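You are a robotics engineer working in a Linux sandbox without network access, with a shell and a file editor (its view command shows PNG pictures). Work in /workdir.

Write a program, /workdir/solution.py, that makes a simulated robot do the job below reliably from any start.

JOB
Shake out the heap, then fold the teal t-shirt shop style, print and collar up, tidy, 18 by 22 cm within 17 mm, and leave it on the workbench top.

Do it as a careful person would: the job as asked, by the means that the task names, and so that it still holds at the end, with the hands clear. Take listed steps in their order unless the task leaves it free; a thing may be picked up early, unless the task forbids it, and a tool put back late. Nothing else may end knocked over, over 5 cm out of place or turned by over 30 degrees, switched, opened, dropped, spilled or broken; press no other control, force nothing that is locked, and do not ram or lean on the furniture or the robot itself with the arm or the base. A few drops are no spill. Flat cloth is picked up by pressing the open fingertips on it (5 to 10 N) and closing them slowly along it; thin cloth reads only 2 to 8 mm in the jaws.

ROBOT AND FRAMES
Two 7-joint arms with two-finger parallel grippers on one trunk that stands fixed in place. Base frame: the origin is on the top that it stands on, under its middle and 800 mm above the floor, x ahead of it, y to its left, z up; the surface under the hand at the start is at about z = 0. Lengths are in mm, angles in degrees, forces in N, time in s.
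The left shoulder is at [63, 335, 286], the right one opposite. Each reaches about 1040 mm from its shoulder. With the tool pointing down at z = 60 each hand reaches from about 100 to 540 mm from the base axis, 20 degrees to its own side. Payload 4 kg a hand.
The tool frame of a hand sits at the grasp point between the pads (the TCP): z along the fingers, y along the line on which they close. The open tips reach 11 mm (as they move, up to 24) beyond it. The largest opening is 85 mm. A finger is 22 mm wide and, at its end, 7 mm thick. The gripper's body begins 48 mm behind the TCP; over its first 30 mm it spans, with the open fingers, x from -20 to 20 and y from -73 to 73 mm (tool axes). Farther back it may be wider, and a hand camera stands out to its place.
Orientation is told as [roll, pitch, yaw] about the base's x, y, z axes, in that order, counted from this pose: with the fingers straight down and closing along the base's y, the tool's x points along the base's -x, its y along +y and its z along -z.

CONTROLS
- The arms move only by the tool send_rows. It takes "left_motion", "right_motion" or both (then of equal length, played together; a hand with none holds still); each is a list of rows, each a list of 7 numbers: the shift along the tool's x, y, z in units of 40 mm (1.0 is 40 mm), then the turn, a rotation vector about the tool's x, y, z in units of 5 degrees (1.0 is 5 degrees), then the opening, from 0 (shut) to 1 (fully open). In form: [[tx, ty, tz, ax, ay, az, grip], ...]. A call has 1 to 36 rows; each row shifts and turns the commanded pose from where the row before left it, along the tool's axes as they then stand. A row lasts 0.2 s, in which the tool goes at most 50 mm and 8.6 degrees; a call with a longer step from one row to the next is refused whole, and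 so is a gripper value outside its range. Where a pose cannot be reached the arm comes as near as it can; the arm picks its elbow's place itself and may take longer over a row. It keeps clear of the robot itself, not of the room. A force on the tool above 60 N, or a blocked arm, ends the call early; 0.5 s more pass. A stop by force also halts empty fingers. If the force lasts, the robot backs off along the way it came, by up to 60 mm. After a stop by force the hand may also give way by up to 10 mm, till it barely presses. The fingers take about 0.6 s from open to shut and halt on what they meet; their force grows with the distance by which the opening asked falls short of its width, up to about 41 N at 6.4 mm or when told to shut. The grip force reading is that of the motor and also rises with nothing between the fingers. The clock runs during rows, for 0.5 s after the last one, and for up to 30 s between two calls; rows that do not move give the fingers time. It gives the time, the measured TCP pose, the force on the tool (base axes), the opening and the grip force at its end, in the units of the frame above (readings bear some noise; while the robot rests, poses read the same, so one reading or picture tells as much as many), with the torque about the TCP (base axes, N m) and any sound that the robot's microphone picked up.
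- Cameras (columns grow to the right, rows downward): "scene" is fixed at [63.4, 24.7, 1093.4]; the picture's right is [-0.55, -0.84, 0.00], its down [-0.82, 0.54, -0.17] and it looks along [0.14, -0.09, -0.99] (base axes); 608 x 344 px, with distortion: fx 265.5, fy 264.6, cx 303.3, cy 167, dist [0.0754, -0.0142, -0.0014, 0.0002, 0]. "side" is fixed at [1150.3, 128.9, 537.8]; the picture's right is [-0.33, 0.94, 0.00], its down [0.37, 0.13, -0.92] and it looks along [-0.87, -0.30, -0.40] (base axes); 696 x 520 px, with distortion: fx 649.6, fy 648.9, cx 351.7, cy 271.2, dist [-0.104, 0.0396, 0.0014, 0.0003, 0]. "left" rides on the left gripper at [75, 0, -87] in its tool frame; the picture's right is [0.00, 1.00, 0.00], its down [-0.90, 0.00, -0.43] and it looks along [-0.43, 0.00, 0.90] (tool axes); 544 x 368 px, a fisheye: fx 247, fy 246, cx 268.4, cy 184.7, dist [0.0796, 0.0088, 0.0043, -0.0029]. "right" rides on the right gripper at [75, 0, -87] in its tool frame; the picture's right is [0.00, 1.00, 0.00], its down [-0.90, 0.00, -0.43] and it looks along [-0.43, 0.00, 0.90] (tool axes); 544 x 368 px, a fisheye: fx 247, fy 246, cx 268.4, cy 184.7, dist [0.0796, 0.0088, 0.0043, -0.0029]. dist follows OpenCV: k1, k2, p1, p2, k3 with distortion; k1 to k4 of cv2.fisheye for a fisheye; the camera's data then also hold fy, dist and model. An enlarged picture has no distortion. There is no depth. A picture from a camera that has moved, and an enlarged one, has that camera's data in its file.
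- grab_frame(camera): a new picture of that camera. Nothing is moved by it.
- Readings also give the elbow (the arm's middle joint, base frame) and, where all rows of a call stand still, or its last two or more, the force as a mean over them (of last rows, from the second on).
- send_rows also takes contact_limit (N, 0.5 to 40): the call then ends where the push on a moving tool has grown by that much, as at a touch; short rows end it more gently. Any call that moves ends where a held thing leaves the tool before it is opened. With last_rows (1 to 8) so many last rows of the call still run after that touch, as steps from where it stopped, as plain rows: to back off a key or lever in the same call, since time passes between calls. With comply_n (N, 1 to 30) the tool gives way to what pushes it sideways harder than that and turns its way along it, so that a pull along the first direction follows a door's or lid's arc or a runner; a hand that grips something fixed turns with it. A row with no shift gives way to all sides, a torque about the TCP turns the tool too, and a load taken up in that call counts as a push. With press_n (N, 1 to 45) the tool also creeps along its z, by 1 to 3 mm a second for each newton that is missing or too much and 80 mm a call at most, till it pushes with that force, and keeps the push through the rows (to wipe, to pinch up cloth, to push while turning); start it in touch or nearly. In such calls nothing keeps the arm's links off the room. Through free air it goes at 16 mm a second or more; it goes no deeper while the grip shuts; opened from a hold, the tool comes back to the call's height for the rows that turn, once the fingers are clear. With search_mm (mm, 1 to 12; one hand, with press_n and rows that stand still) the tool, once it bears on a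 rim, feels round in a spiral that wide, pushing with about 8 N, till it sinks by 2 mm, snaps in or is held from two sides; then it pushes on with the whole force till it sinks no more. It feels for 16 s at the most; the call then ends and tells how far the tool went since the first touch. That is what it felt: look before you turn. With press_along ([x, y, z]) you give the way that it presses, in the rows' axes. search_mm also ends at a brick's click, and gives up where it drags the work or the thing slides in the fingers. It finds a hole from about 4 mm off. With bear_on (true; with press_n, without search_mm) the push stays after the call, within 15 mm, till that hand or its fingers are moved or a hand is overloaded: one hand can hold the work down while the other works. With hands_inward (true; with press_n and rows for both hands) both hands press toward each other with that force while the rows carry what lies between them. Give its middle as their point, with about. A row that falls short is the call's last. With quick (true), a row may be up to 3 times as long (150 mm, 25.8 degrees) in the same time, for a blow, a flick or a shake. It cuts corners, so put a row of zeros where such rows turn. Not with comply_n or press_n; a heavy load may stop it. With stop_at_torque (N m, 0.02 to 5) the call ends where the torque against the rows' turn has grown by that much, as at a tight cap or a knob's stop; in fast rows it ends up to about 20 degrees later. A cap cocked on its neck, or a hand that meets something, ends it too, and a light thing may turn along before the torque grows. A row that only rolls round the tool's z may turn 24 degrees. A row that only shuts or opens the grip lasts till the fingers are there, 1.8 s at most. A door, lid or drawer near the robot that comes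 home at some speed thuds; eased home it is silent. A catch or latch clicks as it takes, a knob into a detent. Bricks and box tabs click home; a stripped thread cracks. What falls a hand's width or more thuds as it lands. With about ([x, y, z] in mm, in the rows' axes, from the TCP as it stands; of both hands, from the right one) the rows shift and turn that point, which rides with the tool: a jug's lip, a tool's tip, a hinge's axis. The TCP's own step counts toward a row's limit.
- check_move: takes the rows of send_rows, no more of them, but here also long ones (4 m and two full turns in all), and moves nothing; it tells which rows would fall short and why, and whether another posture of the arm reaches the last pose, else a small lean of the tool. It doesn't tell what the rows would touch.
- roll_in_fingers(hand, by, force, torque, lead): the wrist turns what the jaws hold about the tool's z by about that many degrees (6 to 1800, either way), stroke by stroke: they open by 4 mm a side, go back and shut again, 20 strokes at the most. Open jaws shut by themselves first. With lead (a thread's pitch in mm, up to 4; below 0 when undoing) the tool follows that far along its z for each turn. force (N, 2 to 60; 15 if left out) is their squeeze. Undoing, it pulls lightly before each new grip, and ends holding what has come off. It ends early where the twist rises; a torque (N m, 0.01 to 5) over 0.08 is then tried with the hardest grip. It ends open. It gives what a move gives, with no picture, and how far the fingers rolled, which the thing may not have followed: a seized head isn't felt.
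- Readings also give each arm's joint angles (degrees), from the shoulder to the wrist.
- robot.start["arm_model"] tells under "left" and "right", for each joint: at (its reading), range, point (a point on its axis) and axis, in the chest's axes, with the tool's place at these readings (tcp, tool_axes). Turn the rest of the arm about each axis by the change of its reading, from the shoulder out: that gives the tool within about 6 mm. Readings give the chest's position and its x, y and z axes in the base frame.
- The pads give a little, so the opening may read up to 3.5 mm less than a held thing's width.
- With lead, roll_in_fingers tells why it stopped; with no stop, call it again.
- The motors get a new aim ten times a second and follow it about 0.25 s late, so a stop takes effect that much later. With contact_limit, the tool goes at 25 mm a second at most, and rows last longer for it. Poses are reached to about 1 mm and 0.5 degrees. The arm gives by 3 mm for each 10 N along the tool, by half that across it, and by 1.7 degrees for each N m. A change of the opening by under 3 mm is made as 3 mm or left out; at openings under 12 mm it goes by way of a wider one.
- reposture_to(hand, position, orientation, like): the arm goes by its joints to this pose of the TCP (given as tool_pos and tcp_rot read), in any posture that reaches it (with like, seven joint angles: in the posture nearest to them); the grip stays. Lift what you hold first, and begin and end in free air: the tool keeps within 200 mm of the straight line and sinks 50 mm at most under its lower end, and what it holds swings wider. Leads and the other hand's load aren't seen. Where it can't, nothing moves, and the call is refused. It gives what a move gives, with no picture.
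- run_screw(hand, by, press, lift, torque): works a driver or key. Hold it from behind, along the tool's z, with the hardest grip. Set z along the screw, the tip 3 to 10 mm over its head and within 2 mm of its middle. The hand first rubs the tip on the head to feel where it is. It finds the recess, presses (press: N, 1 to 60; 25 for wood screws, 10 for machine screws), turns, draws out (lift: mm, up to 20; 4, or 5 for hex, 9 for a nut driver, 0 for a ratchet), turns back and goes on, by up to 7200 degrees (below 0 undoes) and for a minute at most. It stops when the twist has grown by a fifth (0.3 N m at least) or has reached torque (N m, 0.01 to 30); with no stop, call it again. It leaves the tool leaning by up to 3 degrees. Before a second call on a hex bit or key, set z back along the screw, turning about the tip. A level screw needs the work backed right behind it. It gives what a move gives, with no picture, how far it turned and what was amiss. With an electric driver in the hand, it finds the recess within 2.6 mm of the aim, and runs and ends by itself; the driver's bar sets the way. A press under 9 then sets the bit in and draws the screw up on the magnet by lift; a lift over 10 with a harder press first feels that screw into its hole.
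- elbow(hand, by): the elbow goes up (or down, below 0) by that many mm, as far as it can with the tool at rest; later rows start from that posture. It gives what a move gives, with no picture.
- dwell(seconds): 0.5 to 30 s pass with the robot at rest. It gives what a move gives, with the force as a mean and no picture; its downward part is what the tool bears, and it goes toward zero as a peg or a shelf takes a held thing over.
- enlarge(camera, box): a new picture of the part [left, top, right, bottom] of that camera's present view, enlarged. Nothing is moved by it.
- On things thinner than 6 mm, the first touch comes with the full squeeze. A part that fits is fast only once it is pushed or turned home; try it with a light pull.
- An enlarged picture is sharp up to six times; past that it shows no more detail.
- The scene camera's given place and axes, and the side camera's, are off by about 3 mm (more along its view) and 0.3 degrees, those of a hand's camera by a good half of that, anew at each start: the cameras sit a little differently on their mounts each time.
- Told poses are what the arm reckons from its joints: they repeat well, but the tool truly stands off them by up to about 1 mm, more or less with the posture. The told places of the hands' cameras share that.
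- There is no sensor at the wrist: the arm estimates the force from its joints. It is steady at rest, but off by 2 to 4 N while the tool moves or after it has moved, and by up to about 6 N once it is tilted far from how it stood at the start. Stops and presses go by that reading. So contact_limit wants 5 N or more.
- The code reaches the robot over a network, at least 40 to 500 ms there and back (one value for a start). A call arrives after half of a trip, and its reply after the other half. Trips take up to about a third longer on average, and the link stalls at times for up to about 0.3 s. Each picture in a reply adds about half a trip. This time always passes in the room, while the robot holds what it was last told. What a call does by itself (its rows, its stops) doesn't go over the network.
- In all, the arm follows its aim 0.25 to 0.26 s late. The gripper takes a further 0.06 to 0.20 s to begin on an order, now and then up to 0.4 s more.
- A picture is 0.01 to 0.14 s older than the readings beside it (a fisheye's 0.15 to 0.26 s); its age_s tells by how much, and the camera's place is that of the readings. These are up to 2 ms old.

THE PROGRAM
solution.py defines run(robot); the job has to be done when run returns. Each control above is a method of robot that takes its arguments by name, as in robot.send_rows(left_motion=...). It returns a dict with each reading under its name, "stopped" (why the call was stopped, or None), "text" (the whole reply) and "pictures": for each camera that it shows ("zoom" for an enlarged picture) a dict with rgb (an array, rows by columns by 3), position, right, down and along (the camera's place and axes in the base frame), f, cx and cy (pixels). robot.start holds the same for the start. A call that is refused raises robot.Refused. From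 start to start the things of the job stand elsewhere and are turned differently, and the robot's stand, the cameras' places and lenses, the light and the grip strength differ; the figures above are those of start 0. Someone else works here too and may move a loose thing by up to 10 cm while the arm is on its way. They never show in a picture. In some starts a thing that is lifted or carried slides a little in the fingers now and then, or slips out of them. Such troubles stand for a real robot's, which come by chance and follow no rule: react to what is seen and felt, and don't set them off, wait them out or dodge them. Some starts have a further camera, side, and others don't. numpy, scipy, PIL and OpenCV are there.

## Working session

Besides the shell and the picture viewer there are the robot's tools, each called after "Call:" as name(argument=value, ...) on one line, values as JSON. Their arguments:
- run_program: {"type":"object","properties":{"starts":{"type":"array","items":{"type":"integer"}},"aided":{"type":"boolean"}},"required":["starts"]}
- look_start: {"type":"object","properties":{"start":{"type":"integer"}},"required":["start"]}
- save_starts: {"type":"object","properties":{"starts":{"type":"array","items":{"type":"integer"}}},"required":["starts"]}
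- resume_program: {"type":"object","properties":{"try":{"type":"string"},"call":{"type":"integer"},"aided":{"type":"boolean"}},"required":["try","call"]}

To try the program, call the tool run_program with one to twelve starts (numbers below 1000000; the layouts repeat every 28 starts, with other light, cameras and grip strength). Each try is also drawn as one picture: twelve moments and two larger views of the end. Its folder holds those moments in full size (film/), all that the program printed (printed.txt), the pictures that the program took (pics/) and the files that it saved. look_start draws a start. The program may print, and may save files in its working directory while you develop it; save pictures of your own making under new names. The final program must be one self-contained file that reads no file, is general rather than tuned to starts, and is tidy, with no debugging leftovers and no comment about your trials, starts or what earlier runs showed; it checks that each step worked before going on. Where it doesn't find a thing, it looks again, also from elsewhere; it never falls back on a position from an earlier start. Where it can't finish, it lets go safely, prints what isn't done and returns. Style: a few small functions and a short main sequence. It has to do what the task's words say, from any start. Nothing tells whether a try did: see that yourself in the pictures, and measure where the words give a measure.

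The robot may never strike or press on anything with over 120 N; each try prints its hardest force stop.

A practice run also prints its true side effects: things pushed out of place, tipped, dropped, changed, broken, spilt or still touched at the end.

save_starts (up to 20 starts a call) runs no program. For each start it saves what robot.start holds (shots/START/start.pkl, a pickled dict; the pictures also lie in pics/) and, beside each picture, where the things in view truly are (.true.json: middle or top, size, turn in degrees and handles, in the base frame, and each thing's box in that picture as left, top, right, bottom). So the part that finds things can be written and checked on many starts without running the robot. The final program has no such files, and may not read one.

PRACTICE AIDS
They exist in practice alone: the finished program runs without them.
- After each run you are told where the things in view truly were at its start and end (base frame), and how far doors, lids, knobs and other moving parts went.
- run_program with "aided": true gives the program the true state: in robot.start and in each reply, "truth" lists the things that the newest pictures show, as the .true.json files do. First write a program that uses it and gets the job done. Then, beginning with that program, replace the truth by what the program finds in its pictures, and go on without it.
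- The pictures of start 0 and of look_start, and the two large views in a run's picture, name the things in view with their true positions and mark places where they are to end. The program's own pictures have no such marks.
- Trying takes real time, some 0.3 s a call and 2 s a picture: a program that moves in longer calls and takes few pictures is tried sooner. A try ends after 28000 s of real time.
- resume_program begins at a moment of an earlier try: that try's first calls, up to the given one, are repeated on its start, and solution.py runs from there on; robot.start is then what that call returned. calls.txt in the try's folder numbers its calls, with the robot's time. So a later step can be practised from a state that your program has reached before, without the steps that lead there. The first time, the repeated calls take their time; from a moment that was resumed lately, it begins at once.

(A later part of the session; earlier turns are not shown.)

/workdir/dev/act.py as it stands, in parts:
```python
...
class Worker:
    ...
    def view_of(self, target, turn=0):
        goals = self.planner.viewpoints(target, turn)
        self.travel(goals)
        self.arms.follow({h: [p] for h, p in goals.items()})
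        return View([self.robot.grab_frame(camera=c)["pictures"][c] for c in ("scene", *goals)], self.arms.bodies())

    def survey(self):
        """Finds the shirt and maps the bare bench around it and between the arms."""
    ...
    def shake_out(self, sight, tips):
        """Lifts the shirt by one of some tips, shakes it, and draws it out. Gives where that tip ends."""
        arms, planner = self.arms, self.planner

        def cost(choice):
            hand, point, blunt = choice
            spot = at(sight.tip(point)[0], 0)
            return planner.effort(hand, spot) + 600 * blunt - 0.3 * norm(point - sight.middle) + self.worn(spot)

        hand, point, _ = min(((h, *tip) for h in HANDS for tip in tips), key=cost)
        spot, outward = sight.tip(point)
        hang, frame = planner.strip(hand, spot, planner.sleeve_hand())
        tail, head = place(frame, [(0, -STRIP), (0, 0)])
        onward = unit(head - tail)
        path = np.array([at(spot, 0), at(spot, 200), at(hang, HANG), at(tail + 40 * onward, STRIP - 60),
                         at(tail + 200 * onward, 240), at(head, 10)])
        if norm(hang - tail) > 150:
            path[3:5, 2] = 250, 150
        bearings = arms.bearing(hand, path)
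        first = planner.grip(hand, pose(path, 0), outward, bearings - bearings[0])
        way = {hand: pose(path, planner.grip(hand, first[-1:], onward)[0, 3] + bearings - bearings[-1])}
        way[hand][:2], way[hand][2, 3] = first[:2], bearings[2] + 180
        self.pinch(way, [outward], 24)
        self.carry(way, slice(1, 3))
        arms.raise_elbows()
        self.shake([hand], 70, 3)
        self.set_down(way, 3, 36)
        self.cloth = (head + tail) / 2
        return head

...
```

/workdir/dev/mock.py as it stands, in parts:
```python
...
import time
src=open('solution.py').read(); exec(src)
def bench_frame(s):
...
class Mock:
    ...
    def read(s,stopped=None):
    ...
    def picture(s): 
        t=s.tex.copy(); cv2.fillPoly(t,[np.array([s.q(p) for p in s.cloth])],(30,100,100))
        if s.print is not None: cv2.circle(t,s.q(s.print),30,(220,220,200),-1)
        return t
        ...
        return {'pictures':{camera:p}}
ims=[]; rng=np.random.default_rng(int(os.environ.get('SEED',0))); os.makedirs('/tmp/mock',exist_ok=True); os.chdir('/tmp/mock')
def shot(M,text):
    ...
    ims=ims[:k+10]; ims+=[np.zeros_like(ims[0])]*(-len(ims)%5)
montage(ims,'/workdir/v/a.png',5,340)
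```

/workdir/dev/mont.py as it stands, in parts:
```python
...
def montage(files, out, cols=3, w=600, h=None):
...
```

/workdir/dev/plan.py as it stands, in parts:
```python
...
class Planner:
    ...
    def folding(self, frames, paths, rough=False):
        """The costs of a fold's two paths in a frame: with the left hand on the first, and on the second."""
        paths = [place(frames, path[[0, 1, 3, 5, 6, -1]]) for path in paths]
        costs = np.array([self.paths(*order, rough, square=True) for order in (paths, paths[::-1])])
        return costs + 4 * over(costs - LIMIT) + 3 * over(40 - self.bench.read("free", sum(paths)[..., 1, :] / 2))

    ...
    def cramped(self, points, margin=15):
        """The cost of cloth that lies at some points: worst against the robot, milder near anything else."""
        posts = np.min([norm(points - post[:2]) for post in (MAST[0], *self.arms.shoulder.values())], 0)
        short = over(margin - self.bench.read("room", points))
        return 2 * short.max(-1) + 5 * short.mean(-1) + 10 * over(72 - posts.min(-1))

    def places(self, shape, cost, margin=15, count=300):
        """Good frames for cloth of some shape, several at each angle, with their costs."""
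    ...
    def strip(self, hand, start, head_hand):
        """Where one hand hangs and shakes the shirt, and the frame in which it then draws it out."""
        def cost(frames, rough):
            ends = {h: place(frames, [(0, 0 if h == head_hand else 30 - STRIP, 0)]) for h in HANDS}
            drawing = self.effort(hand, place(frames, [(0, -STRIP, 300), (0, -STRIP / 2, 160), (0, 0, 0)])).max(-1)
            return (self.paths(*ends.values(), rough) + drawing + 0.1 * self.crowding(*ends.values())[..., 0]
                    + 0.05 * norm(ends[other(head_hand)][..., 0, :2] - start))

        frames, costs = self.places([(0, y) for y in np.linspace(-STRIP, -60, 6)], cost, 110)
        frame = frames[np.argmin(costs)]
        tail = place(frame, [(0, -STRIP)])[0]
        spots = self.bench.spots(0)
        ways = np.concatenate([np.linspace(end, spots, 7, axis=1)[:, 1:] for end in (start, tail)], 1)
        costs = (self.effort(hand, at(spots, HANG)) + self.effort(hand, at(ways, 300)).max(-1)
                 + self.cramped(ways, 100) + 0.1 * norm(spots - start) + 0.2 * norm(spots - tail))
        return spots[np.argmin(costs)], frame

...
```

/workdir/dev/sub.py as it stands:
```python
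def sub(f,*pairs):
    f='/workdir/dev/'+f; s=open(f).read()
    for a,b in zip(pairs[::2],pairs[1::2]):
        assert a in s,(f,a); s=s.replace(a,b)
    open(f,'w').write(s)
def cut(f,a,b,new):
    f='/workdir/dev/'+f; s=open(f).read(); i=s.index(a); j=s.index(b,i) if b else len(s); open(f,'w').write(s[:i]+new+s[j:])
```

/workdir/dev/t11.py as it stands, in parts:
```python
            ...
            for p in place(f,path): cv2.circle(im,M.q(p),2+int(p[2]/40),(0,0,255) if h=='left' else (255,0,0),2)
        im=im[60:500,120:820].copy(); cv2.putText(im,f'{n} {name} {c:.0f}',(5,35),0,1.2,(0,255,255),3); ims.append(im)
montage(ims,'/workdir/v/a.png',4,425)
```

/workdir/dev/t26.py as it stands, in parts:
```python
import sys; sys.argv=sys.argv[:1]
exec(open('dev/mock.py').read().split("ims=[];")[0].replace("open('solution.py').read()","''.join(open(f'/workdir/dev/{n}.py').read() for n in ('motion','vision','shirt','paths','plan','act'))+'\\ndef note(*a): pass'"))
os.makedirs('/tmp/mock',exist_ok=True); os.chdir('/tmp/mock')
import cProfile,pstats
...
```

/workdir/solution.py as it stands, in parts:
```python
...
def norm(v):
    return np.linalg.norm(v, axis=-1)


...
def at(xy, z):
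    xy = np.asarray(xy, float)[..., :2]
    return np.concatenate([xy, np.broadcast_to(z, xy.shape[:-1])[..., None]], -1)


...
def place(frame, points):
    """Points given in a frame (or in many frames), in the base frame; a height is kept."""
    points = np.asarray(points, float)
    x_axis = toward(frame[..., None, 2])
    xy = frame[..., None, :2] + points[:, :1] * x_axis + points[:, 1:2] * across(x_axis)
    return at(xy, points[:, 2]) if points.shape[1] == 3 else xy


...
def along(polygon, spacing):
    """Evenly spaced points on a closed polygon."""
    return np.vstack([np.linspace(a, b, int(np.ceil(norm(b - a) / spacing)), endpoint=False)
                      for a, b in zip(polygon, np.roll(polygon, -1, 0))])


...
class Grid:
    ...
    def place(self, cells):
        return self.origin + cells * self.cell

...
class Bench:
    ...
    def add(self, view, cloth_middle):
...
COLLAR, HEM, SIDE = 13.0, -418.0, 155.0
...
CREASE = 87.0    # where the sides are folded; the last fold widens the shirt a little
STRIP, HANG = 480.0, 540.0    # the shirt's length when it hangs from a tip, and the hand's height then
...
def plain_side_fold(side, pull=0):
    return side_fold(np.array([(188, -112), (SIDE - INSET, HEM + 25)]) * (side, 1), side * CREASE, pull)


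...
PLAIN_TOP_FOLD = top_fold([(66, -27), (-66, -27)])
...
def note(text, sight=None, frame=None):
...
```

```bash
cd /workdir; cat > /tmp/e.py <<'E'
import sys; sys.path.insert(0,'/workdir/dev')
from sub import *
sub('plan.py','''        tail = place(frame, [(0, -STRIP)])[0]
''','''        tail, behind = place(frame, [(0, -STRIP), (0, -STRIP - 80)])
''','0.2 * norm(spots - tail))','0.3 * norm(spots - behind))')
sub('act.py','''at(hang, HANG), at(tail + 40 * onward, STRIP - 60),
                         at(tail + 200 * onward, 240), at(head, 10)])
        if norm(hang - tail) > 150:''','''at(hang, HANG), at(tail + 50 * onward, STRIP - 30),
                         at(tail + 250 * onward, 240), at(head, 10)])
        if norm(hang - tail) > 200:''')
E
python3 /tmp/e.py; cat > dev/t31.py <<'E'
# study: band frames clear of things, costs of the second side fold and the top fold, with and without the arms' clash
import sys; starts=list(map(int,sys.argv[1:])); sys.argv=sys.argv[:1]
exec(open('dev/mock.py').read().split("ims=[];")[0].replace("open('solution.py').read()","''.join(open(f'/workdir/dev/{n}.py').read() for n in ('motion','vision','shirt','paths','plan','act'))+'\\ndef note(*a): pass'"))
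os.makedirs('/tmp/mock',exist_ok=True); os.chdir('/tmp/mock')
ims=[]; real=clash
for n in starts:
    M=Mock(n); W=Worker(M); W.survey(); [W.bench.add(W.view_of(np.array(t)),W.cloth) for t in ([300.,0],[250.,-200],[250.,200])]; P=W.planner
    P.cramped=lambda pts,margin=0,f=P.cramped: 6*f(pts,8)
    for side in (1,-1):
        half=along(np.array([(-CREASE,COLLAR),(0,0),(143,-34),(205,-80),(190,-180),(SIDE,-170),(SIDE,HEM),(-CREASE,HEM)])*(side,1),30)
        for name,cl in (('both',real),('alone',lambda a,b:0*real(a,b))):
            def cost(F,rough):
                global clash
                clash=cl; a=P.folding(F,plain_side_fold(side),rough).min(0); clash=real
                return a+P.folding(F,PLAIN_TOP_FOLD,rough).min(0)
            F,C=P.places(half,cost,count=400); f=F[np.argmin(C)]; top=P.folding(f,PLAIN_TOP_FOLD).min(); cr=P.cramped(place(f,half))
            print(n,side,name,f.round(),f'C {C.min():.0f} cr {cr:.0f} top {top:.0f} side {C.min()-cr-top:.0f}')
            M.cloth=place(f,half); im=M.picture()[110:460,120:820,::-1].copy(); cv2.putText(im,f'{n} {name}',(5,35),0,1.2,(0,255,255),3); ims.append(im)
montage(ims,'/workdir/v/a.png',4,420)
E
rm -f v/a.png; python3 dev/t31.py 6 9 17 1
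```

```text
6 1 both [ 320. -192. -165.] C 186 cr 0 top 61 side 125
6 1 alone [ 320. -192. -165.] C 64 cr 0 top 61 side 3
6 -1 both [ 272. -216. -158.] C 134 cr 0 top 106 side 28
6 -1 alone [248. 288.   0.] C 109 cr 0 top 70 side 39
9 1 both [ 296. -240. -172.] C 157 cr 0 top 60 side 97
9 1 alone [ 320. -192. -165.] C 61 cr 0 top 59 side 3
9 -1 both [ 248. -240. -165.] C 167 cr 0 top 81 side 86
9 -1 alone [248. 264.   0.] C 99 cr 0 top 47 side 52
17 1 both [ 296. -216. -165.] C 478 cr 63 top 136 side 279
17 1 alone [ 296. -216. -165.] C 303 cr 63 top 136 side 104
17 -1 both [ 224. -216. -165.] C 620 cr 63 top 254 side 304
17 -1 alone [ 224. -216. -165.] C 603 cr 63 top 254 side 286
1 1 both [ 224. -264. -180.] C 658 cr 125 top 192 side 342
1 1 alone [ 224. -264. -180.] C 445 cr 125 top 192 side 129
1 -1 both [224. 264.   0.] C 643 cr 125 top 177 side 341
1 -1 alone [224. 264.   0.] C 431 cr 125 top 177 side 129
```

View /workdir/v/a.png

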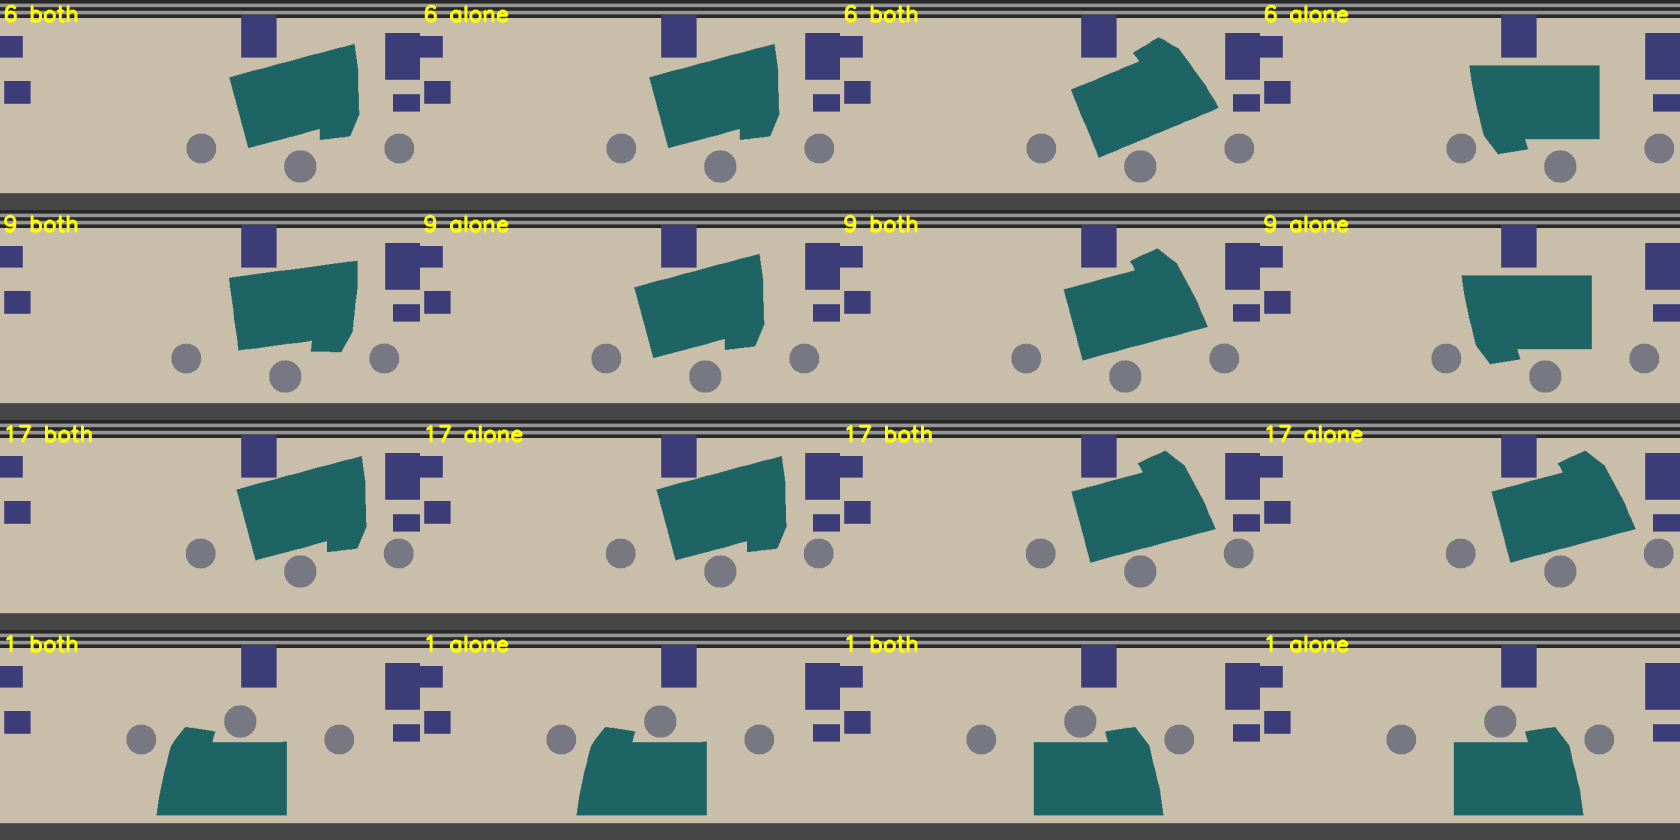

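```bash
cd /workdir && ls dev && wc -l dev/motion.py dev/vision.py dev/shirt.py dev/paths.py dev/plan.py dev/act.py dev/main.py dev/log.py dev/x8.py && cat dev/build.sh
```

```text
act.py
base.py
build.sh
close.py
e1.py
e2.py
e3.py
ids.txt
last.py
lg.sh
log.py
m0.py
m1.py
main.py
mock.py
mont.py
motion.py
motion_old.py
old
old10
old11
old12
old8
old9
paths.py
plan.py
shirt.py
short.py
sights.py
sub.py
t1.py
t10.py
t11.py
t12.py
t13.py
t14.py
t15.py
t16.py
t17.py
t18.py
t19.py
t2.py
t20.py
t21.py
t22.py
t23.py
t24.py
t25.py
t26.py
t27.py
t28.py
t29.py
t3.py
t30.py
t31.py
t4.py
t5.py
t6.py
t7.py
t8.py
t9.py
tools.py
vision.py
x0.py
x1.py
x2.py
x3.py
x4.py
x5.py
x6.py
x7.py
x8.py
  276 dev/motion.py
  170 dev/vision.py
  132 dev/shirt.py
   76 dev/paths.py
  266 dev/plan.py
  267 dev/act.py
  135 dev/main.py
   63 dev/log.py
   15 dev/x8.py
 1400 total
#!/bin/sh
cd /workdir/dev
if [ "$1" = final ]; then cat motion.py vision.py shirt.py paths.py plan.py act.py main.py | grep -v '^ *note(\|instrument(robot)' > ../solution.py
else cat motion.py vision.py shirt.py paths.py plan.py act.py main.py log.py $1 > ../solution.py; fi
```

```bash
cd /workdir && cat dev/motion.py
```

```text
"""Shakes out a t-shirt, lays it flat on its print, and folds it shop style.

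Lengths are in mm and angles in degrees, in the robot's base frame. A "frame" (x, y, angle)
places the shirt's own coordinates on the bench: origin at the back of the neck, y toward the collar.
"""
import contextlib
import itertools

import cv2
import numpy as np
from scipy.optimize import least_squares
from scipy.spatial.transform import Rotation

HANDS = ("left", "right")
UPPER_ARM, FOREARM, WRIST_TO_TIP = 421.0, 314.0, 333.5
TIP = 24.0                # shut fingertips beyond the TCP
OPEN, PINCH = 85.0, 44.0    # the largest opening, and the one that a pinch begins with
DOWN = np.diag([-1.0, 1.0, -1.0])
UP = np.array([0.0, 0.0, 1.0])
MAST = np.array([(0.0, 0, 0), (0, 0, 90), (-141, 0, 1000)])    # the camera's mast


class Trouble(Exception):
    """A step did not work; the shirt is put down and looked at again."""


class Unfinished(Exception):
    """The job cannot be finished."""


# ---------------------------------------------------------------- geometry

def norm(v):
    return np.linalg.norm(v, axis=-1)


def unit(v):
    return np.asarray(v, float) / np.maximum(norm(v), 1e-9)[..., None]


def heading(v):
    return np.degrees(np.arctan2(v[..., 1], v[..., 0]))


def toward(angle):
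    return np.stack([np.cos(np.radians(angle)), np.sin(np.radians(angle))], -1)


def across(v):
    return np.stack([-v[..., 1], v[..., 0]], -1)


def between(a, b):
    return np.degrees(np.arccos(np.clip((unit(a) * unit(b)).sum(-1), -1, 1)))


def wrap(angle, period=360):
    return (angle + period / 2) % period - period / 2


def over(value):
    return np.maximum(value, 0)


def at(xy, z):
    xy = np.asarray(xy, float)[..., :2]
    return np.concatenate([xy, np.broadcast_to(z, xy.shape[:-1])[..., None]], -1)


def gap(point, a, b):
    """Distance, seen from above, of a point from the stretch between a and b."""
    way, offset = b[..., :2] - a[..., :2], point[..., :2] - a[..., :2]
    share = np.clip((offset * way).sum(-1) / ((way * way).sum(-1) + 1e-9), 0, 1)
    return norm(offset - share[..., None] * way)


def apart(a, b):
    """The least distance between two chains of straight links, each given by its joints."""
    def dot(p, q):
        return np.einsum("i...,i...", p, q)

    a, b = (np.moveaxis(np.array(chain, np.float32, ndmin=max(a.ndim, b.ndim)), (-2, -1), (0, 1)).copy() for chain in (a, b))
    least = np.inf
    for (p, u), (q, v) in itertools.product(zip(a, np.diff(a, axis=0)), zip(b, np.diff(b, axis=0))):
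        w, s = p - q, 0.5
        uu, vv, uv, uw, vw = dot(u, u) + 1e-3, dot(v, v) + 1e-3, dot(u, v), dot(u, w), dot(v, w)
        for _ in range(3):
            t = np.clip((vw + s * uv) / vv, 0, 1)
            s = np.clip((t * uv - uw) / uu, 0, 1)
        nearest = w + s * u - t * v
        least = np.minimum(least, dot(nearest, nearest))
    return np.sqrt(least)


def place(frame, points):
    """Points given in a frame (or in many frames), in the base frame; a height is kept."""
    points = np.asarray(points, float)
    x_axis = toward(frame[..., None, 2])
    xy = frame[..., None, :2] + points[:, :1] * x_axis + points[:, 1:2] * across(x_axis)
    return at(xy, points[:, 2]) if points.shape[1] == 3 else xy


def within(frame, points):
    """Base-frame points in a frame's own coordinates."""
    return (np.asarray(points)[..., :2] - frame[:2]) @ toward(frame[2] + np.array([0, 90])).T


def along(polygon, spacing):
    """Evenly spaced points on a closed polygon."""
    return np.vstack([np.linspace(a, b, int(np.ceil(norm(b - a) / spacing)), endpoint=False)
                      for a, b in zip(polygon, np.roll(polygon, -1, 0))])


# ---------------------------------------------------------------- arms

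def pose(tip, yaw, lean=(0, 0), opening=0):
    """Fingertip place, yaw, the way the fingers lean (degrees, as a level vector), opening."""
    p = np.zeros((*np.broadcast_shapes(np.shape(tip)[:-1], np.shape(yaw), np.shape(lean)[:-1]), 7))
    p[..., :3], p[..., 3], p[..., 4:6], p[..., 6] = tip, yaw, lean, opening
    return p


def axes_of(p):
    lean = Rotation.from_rotvec([p[5], -p[4], 0], degrees=True)
    return (lean * Rotation.from_euler("z", p[3], degrees=True)).as_matrix() @ DOWN


def finger_axis(lean):
    angle = np.radians(norm(lean))
    return at(unit(lean) * np.sin(angle)[..., None], -np.cos(angle))


def arm_links(shoulder, tip, lean):
    """An elbow-up arm's joints (palm, wrist, elbow, shoulder) and its strain, 0 where the pose is comfortable."""
    axis = finger_axis(lean)
    wrist = tip - WRIST_TO_TIP * axis
    span, ahead = norm(wrist - shoulder), unit(wrist - shoulder)
    forward = np.clip((UPPER_ARM ** 2 + span ** 2 - FOREARM ** 2) / (2 * span), -UPPER_ARM, UPPER_ARM)
    upward = np.sqrt(UPPER_ARM ** 2 - forward ** 2)
    elbow = shoulder + ahead * forward[..., None] + unit(UP - ahead[..., 2:] * ahead) * upward[..., None]
    outward = unit((tip - shoulder)[..., :2])
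    elbow_out, wrist_out = (((joint - shoulder)[..., :2] * outward).sum(-1) for joint in (elbow, wrist))
    links = np.stack(np.broadcast_arrays(tip - 100 * axis, wrist, elbow, shoulder), -2)
    return links, (over(span - 712) + over(275 - span) + over(200 - wrist_out) + over(35 - elbow_out)
                   + 5 * over(between(wrist - elbow, axis) - 109) + over(105 - apart(links, MAST)))


class Arms:
    def __init__(self, robot):
        self.robot = robot
        self.reading = dict(robot.start)
        model = robot.start["arm_model"]
        self.shoulder = {h: at(model[h]["point"][0], 0) + robot.start["chest position"] for h in HANDS}
        self.base_sign = {h: np.sign(model[h]["axis"][0][2]) for h in HANDS}
        self.wrist_sign = {h: np.sign(np.dot(model[h]["axis"][6], model[h]["tool_axes"][2])) for h in HANDS}
        self.opening = {h: min(self.width(h), OPEN) for h in HANDS}

    def width(self, hand):
        return self.reading[hand + "_gripper_width"]

    def holds(self, hand):
        return self.opening[hand] < 10 and self.width(hand) > 1.2

    def tool(self, hand):
        turn = Rotation.from_euler("xyz", self.reading[hand + "_tcp_rot"], degrees=True)
        return np.array(self.reading[hand + "_tool_pos"], float), turn.as_matrix() @ DOWN

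    def wrist(self, hand):
        tcp, axes = self.tool(hand)
        return tcp - (WRIST_TO_TIP - TIP) * axes[:, 2]

    def bearing(self, hand, xy):
        return heading(np.asarray(xy)[..., :2] - self.shoulder[hand][:2])

    def yaw_range(self, hand, links, lean):
        """The lowest and highest yaw that keep the last joint clear of its ends, however the elbow stands."""
        forearm, axis = links[..., 1, :] - links[..., 2, :], finger_axis(lean)
        bend = forearm - axis * (forearm * axis).sum(-1, keepdims=True)
        middle = self.bearing(hand, links[..., 0, :]) + 180
        skew = wrap(heading(bend + axis * bend[..., 2:] / (1 - axis[..., 2:])) - middle, 180)
        return middle + over(skew) - 150, middle - over(-skew) + 150

    def now(self, hand):
        tcp, axes = self.tool(hand)
        lean = unit(axes[:2, 2]) * between(axes[:, 2], -UP)
        upright = Rotation.from_rotvec([-lean[1], lean[0], 0], degrees=True).as_matrix() @ axes
        by_joint = self.bearing(hand, tcp) + 180 - self.wrist_sign[hand] * self.reading[hand + "_joint angles"][6]
        yaw = by_joint + wrap(heading(-upright[:, 0]) - by_joint)
        return pose(tcp + TIP * axes[:, 2], yaw, lean, self.opening[hand])

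    def bodies(self):
        """The robot and its mast as spheres (x, y, z, radius)."""
        links = [((0, 0, 0), (0, 0, 45), 52), ((35, 0, 90), (-75, 0, 90), 34), (*MAST[1:], 24)]
        for hand in HANDS:
            shoulder, elbow, wrist = self.shoulder[hand], self.reading[hand + "_elbow"], self.wrist(hand)
            links += [(at(shoulder, 0), shoulder, 56), (shoulder, elbow, 66), (elbow, wrist, 66),
                      (wrist, self.tool(hand)[0], 72)]
        return np.array([[*p, radius] for a, b, radius in links for p in np.linspace(a, b, 24)])

    def reach(self, hand, tip, yaw=None, lean=(0, 0), opening=None):
        """The pose at a tip, leaning as near to the wish as the arm's reach allows."""
        tip, extra = np.asarray(tip, float), np.arange(-45, 71, 2.5)
        leans = np.asarray(lean) + extra[:, None] * toward(self.bearing(hand, tip))
        links, strain = arm_links(self.shoulder[hand], tip, leans)
        best = np.argmin(10 * strain + np.abs(extra) + 100 * over(norm(leans) - 38 - tip[2] / 4))
        yaw = np.clip(self.now(hand)[3] if yaw is None else yaw, *self.yaw_range(hand, links[best], leans[best]))
        return pose(tip, yaw, leans[best], self.opening[hand] if opening is None else opening)

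    def send(self, rows, **options):
        self.reading.update(self.robot.send_rows(**{h + "_motion": r for h, r in rows.items()}, **options))
        return self.reading["stopped"]

    def rows(self, hand, poses):
        tcp, axes = self.tool(hand)
        rows = []
        for p in poses:
            new_axes = axes_of(p)
            new_tcp = p[:3] - TIP * new_axes[:, 2]
            turn = Rotation.from_matrix(axes.T @ new_axes).as_rotvec(degrees=True)
            rows.append([*(axes.T @ (new_tcp - tcp) / 40), *(turn / 5), p[6] / OPEN])
            tcp, axes = new_tcp, new_axes
        return np.array(rows).tolist()

    def follow(self, ways, step=44.0, **options):
        """Takes each hand through its list of poses, all hands in time with each other."""
        ways = {h: np.array([self.now(h), *way]) for h, way in ways.items()}
        legs = np.diff(list(ways.values()), axis=1)
        counts = np.maximum(norm(legs[..., :3]) / step, norm(legs[..., 3:6]) / 7).max(0).astype(int) + 1
        paths = {h: np.vstack([np.linspace(way[i], way[i + 1], count + 1)[1:] for i, count in enumerate(counts)])
                 for h, way in ways.items()}
        bearings = [self.bearing(h, path[:, :3] - WRIST_TO_TIP * finger_axis(path[:, 4:6])) for h, path in paths.items()]
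        sweeps = np.append(0, np.abs(wrap(np.diff(bearings))).max(0, initial=0))
        shares = np.cumsum(np.maximum(sweeps / 40, 1 / 35))    # the elbows lag in a sweep, so long ones are split
        calls = np.ceil(shares / shares[-1] * np.ceil(shares[-1]) - 1e-6)
        for call in np.unique(calls):
            if sweeps[calls == call].sum() > 12:
                self.raise_elbows()
            parts = {h: path[calls == call] for h, path in paths.items()}
            self.opening.update({h: part[-1][6] for h, part in parts.items()})
            stopped = self.send({h: self.rows(h, part) for h, part in parts.items()}, **options)
            if stopped and "contact_limit" in options:
                return True
            if stopped or any(norm(self.now(h)[:3] - part[-1][:3]) > 30 for h, part in parts.items()):
                raise Trouble(stopped or "a hand fell short of its aim")
        return False

    def raise_elbows(self):
        for hand in HANDS:
            sideways = across(toward(self.bearing(hand, self.wrist(hand))))
            if abs((self.reading[hand + "_elbow"] - self.shoulder[hand])[:2] @ sideways) > 70:
                self.reading.update(self.robot.elbow(hand=hand, by=200))

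    def swing(self, hand, p):
        """Takes an empty hand to a pose by its joints, elbow up. Tells whether it got there."""
        shoulder, axes = self.shoulder[hand], axes_of(p)
        _, wrist, elbow, _ = arm_links(shoulder, p[:3], p[4:6])[0]
        bearing = self.bearing(hand, wrist)
        like = [self.base_sign[hand] * bearing, between(elbow - shoulder, UP), 0,
                between(elbow - shoulder, wrist - elbow), 0, between(wrist - elbow, axes[:, 2]),
                self.wrist_sign[hand] * wrap(bearing + 180 - p[3])]
        try:
            self.reading.update(self.robot.reposture_to(
                hand=hand, position=(p[:3] - TIP * axes[:, 2]).tolist(), like=np.array(like).tolist(),
                orientation=Rotation.from_matrix(axes @ DOWN).as_euler("xyz", degrees=True).tolist()))
        except self.robot.Refused:
            return False
        return norm(self.now(hand)[:3] - p[:3]) < 30

    def circle(self, hand, goal):
        """Takes an empty hand to a pose on a way round its own base."""
        shoulder, ends = self.shoulder[hand][:2], np.array([self.now(hand), goal])
        way = np.linspace(*ends, 5)
        way[:, :2] = shoulder + (np.linspace(*norm(ends[:, :2] - shoulder), 5)[:, None]
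                                 * toward(np.linspace(*self.bearing(hand, ends), 5)))
        for p in way[1:]:
            self.follow({hand: [self.reach(hand, p[:3], p[3], p[4:6])]})
```

```bash
cd /workdir && cat dev/vision.py
```

```text
# ---------------------------------------------------------------- pictures

def project(picture, points):
    """Pixels of base-frame points in a picture; -1 for points that it cannot show."""
    local = (points - picture["position"]) @ np.array([picture["right"], picture["down"], picture["along"]]).T
    depth = np.maximum(local[..., 2], 1e-6)
    x, y = local[..., 0] / depth, local[..., 1] / depth
    r2 = x * x + y * y
    k = picture.get("dist")
    if picture.get("model") == "fisheye":
        angle = np.arctan(np.sqrt(r2))
        scale = angle * np.polyval([*k[3::-1], 1], angle ** 2) / np.sqrt(r2 + 1e-12)
        x, y = x * scale, y * scale
    elif k is not None:
        scale = np.polyval([k[4], k[1], k[0], 1], r2)
        x, y = (x * scale + 2 * k[2] * x * y + k[3] * (r2 + 2 * x * x),
                y * scale + k[2] * (r2 + 2 * y * y) + 2 * k[3] * x * y)
    pixels = np.stack([picture["cx"] + picture["f"] * x, picture["cy"] + picture.get("fy", picture["f"]) * y], -1)
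    return np.where((r2 < 3.0)[..., None], pixels, -1)


class Grid:
    """A square of the bench plane as an image: columns along x, rows along y."""

    def __init__(self, middle, size, cell):
        self.origin, self.cell, self.count = np.asarray(middle[:2], float) - size / 2, cell, int(size / cell)
        self.xy = self.place(np.stack(np.meshgrid(np.arange(self.count), np.arange(self.count)), -1))

    def place(self, cells):
        return self.origin + cells * self.cell

    def cells(self, xy):
        return (np.asarray(xy)[..., :2] - self.origin) / self.cell

    def read(self, image, xy):
        cells = np.clip(np.rint(self.cells(xy)).astype(int), 0, self.count - 1)
        return image[cells[..., 1], cells[..., 0]]

    def warp(self, picture, image, height=0.0):
        pixels = project(picture, at(self.xy, height)).astype(np.float32)
        return cv2.remap(image, pixels, None, cv2.INTER_LINEAR)


def grow(mask, cells):
    """Dilates a mask, or erodes it where cells is below zero."""
    disc = cv2.getStructuringElement(cv2.MORPH_ELLIPSE, (2 * abs(cells) + 1,) * 2)
    return (cv2.dilate if cells > 0 else cv2.erode)(mask.astype(np.uint8), disc) > 0


def bridge(mask, cells):
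    """Closes a mask's narrow gaps, or takes its narrow parts away where cells is below zero."""
    return grow(grow(mask, cells), -cells)


def largest_part(mask):
    """The largest connected part of a mask, with its holes filled."""
    contours = cv2.findContours(mask.astype(np.uint8), cv2.RETR_EXTERNAL, cv2.CHAIN_APPROX_NONE)[0]
    part = np.zeros(mask.shape, np.uint8)
    if contours:
        cv2.drawContours(part, [max(contours, key=cv2.contourArea)], -1, 1, -1)
    return part > 0


def rooted(mask, seeds):
    """The connected parts of a mask that hold many of some seeds."""
    labels = cv2.connectedComponents(mask.astype(np.uint8), connectivity=4)[1]
    roots = np.bincount(labels[seeds & mask], minlength=labels.max() + 1)
    return (roots > 0.3 * roots.max())[labels]


def convex(mask):
    hull = np.zeros(mask.shape, np.uint8)
    if mask.any():
        cv2.fillConvexPoly(hull, cv2.convexHull(cv2.findNonZero(mask.astype(np.uint8))), 1)
    return hull > 0


def depth_in(mask):
    """Distance in cells from a mask's edge: above zero inside it, below zero outside."""
    inside, outside = (cv2.distanceTransform(m.astype(np.uint8), cv2.DIST_L2, 5) for m in (mask, ~mask))
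    return np.where(mask, inside - 0.5, 0.5 - outside)


def is_teal(rgb):
    red, green, blue = np.moveaxis(rgb.astype(np.float32), -1, 0)
    return (green - red > 0.12 * (green + red) + 4) & (np.abs(green - blue) < 0.14 * (green + blue) + 2)


def clear_pixels(picture, bodies):
    """Where a picture shows the room, not the robot (given as spheres) or the lens's rim."""
    rows, columns = picture["rgb"].shape[:2]
    clear = np.zeros((rows, columns), np.uint8)
    clear[2:-2, 2:-2] = 1
    depths = (bodies[:, :3] - picture["position"]) @ picture["along"]
    for (column, row), depth, radius in zip(project(picture, bodies[:, :3]), depths, bodies[:, 3]):
        if depth > 130 and (column, row) != (-1, -1):
            cv2.circle(clear, (int(column), int(row)), int(picture["f"] * radius / depth), 0, -1)
    if picture.get("model") == "fisheye":
        row, column = np.mgrid[:rows, :columns]
        right, down = (column - picture["cx"]) / picture["f"], (row - picture["cy"]) / picture["f"]
        fingers = (down > 0.1) & ((np.abs(right) > 0.28) | (down > 0.52))
        clear[fingers | (np.hypot(right, down) > 1.15)] = 0
    return clear


class View:
    """Some pictures of the same moment, and the robot's body as it stood then."""

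    def __init__(self, pictures, bodies):
        self.pictures = [(p, clear_pixels(p, bodies)) for p in pictures]

    def layers(self, grid, height=0.0):
        """Each picture on a grid: its colours, where they count, and whether a hand's camera took it."""
        for picture, clear in self.pictures:
            yield (grid.warp(picture, picture["rgb"], height), grid.warp(picture, clear, height) > 0,
                   picture.get("model") == "fisheye")


class Bench:
    """The map of the bench. Every picture votes on each cell that it shows.

    It tells how far a place is from the top's rim (inland), from any thing (free) and from both (room),
    and how far inside the space over the top and the open floor beside it (aloft).
    """

    def __init__(self):
        self.grid = Grid((200, 0), 2400, 6)
        self.bare, self.plain = np.zeros((2, self.grid.count, self.grid.count))
        self.maps = dict.fromkeys(("inland", "free", "room", "aloft"), self.bare - 100)

    def read(self, name, xy):
        return self.grid.read(self.maps[name], xy)

    def spots(self, room, every=3):
        spots = self.grid.xy[::every, ::every].reshape(-1, 2)
        return spots[self.read("room", spots) > room]

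    def find_cloth(self, view):
        """The middle of the largest teal patch, or None."""
        teal = np.any([is_teal(rgb) for rgb, _, _ in view.layers(self.grid, 20)], 0)
        patch = largest_part(bridge(teal, -2))
        return self.grid.xy[patch].mean(0) if patch.sum() * self.grid.cell ** 2 > 8000 else None

    def add(self, view, cloth_middle):
        for rgb, seen, close in view.layers(self.grid):
            cloth = largest_part(is_teal(rgb) & (norm(self.grid.xy - cloth_middle) < 330))
            colour = np.log(cv2.GaussianBlur(rgb.astype(np.float32), (0, 0), 0.8) + 8)
            light, tint = colour.mean(-1), colour - colour.mean(-1, keepdims=True)
            slope = np.hypot(*(cv2.Sobel(light, -1, *d) for d in ((1, 0), (0, 1)))) / 8
            seen, cloth = grow(seen, -2), grow(cloth, 3)
            smooth = seen & (slope < 0.025) & ~cloth
            known = self.maps["room"] > 40
            seeds = smooth & (known if known.any() else grow(cloth, 10))
            if seeds.sum() < 150:
                continue
            alike = (norm(tint - np.median(tint[seeds], 0)) < 0.08) & (np.abs(light - np.median(light[seeds])) < 0.42)
            bare = grow(rooted(bridge(smooth & alike, -2), seeds), 1)
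            self.bare = np.clip(self.bare + np.where(bare, 1, np.where(cloth, 0.2, -0.45) * seen) * (1 if close else 0.3), -2, 2)
            self.plain += seen * np.where(slope < 0.04, 1, -1.5)
            self.measure()

    def measure(self):
        top = bridge(self.bare > 0, 3)
        hull = convex(largest_part(top))
        air = grow(grow(cv2.blur(np.float32(self.plain > 0), (13, 13)) > 0.7, -14), 19) & ~grow(hull, -3)
        space = largest_part(rooted(hull | bridge(air, -6), hull))
        masks = {"inland": hull, "free": space & (top | air), "room": top & hull, "aloft": space}
        self.maps = {name: depth_in(mask) * self.grid.cell for name, mask in masks.items()}
```

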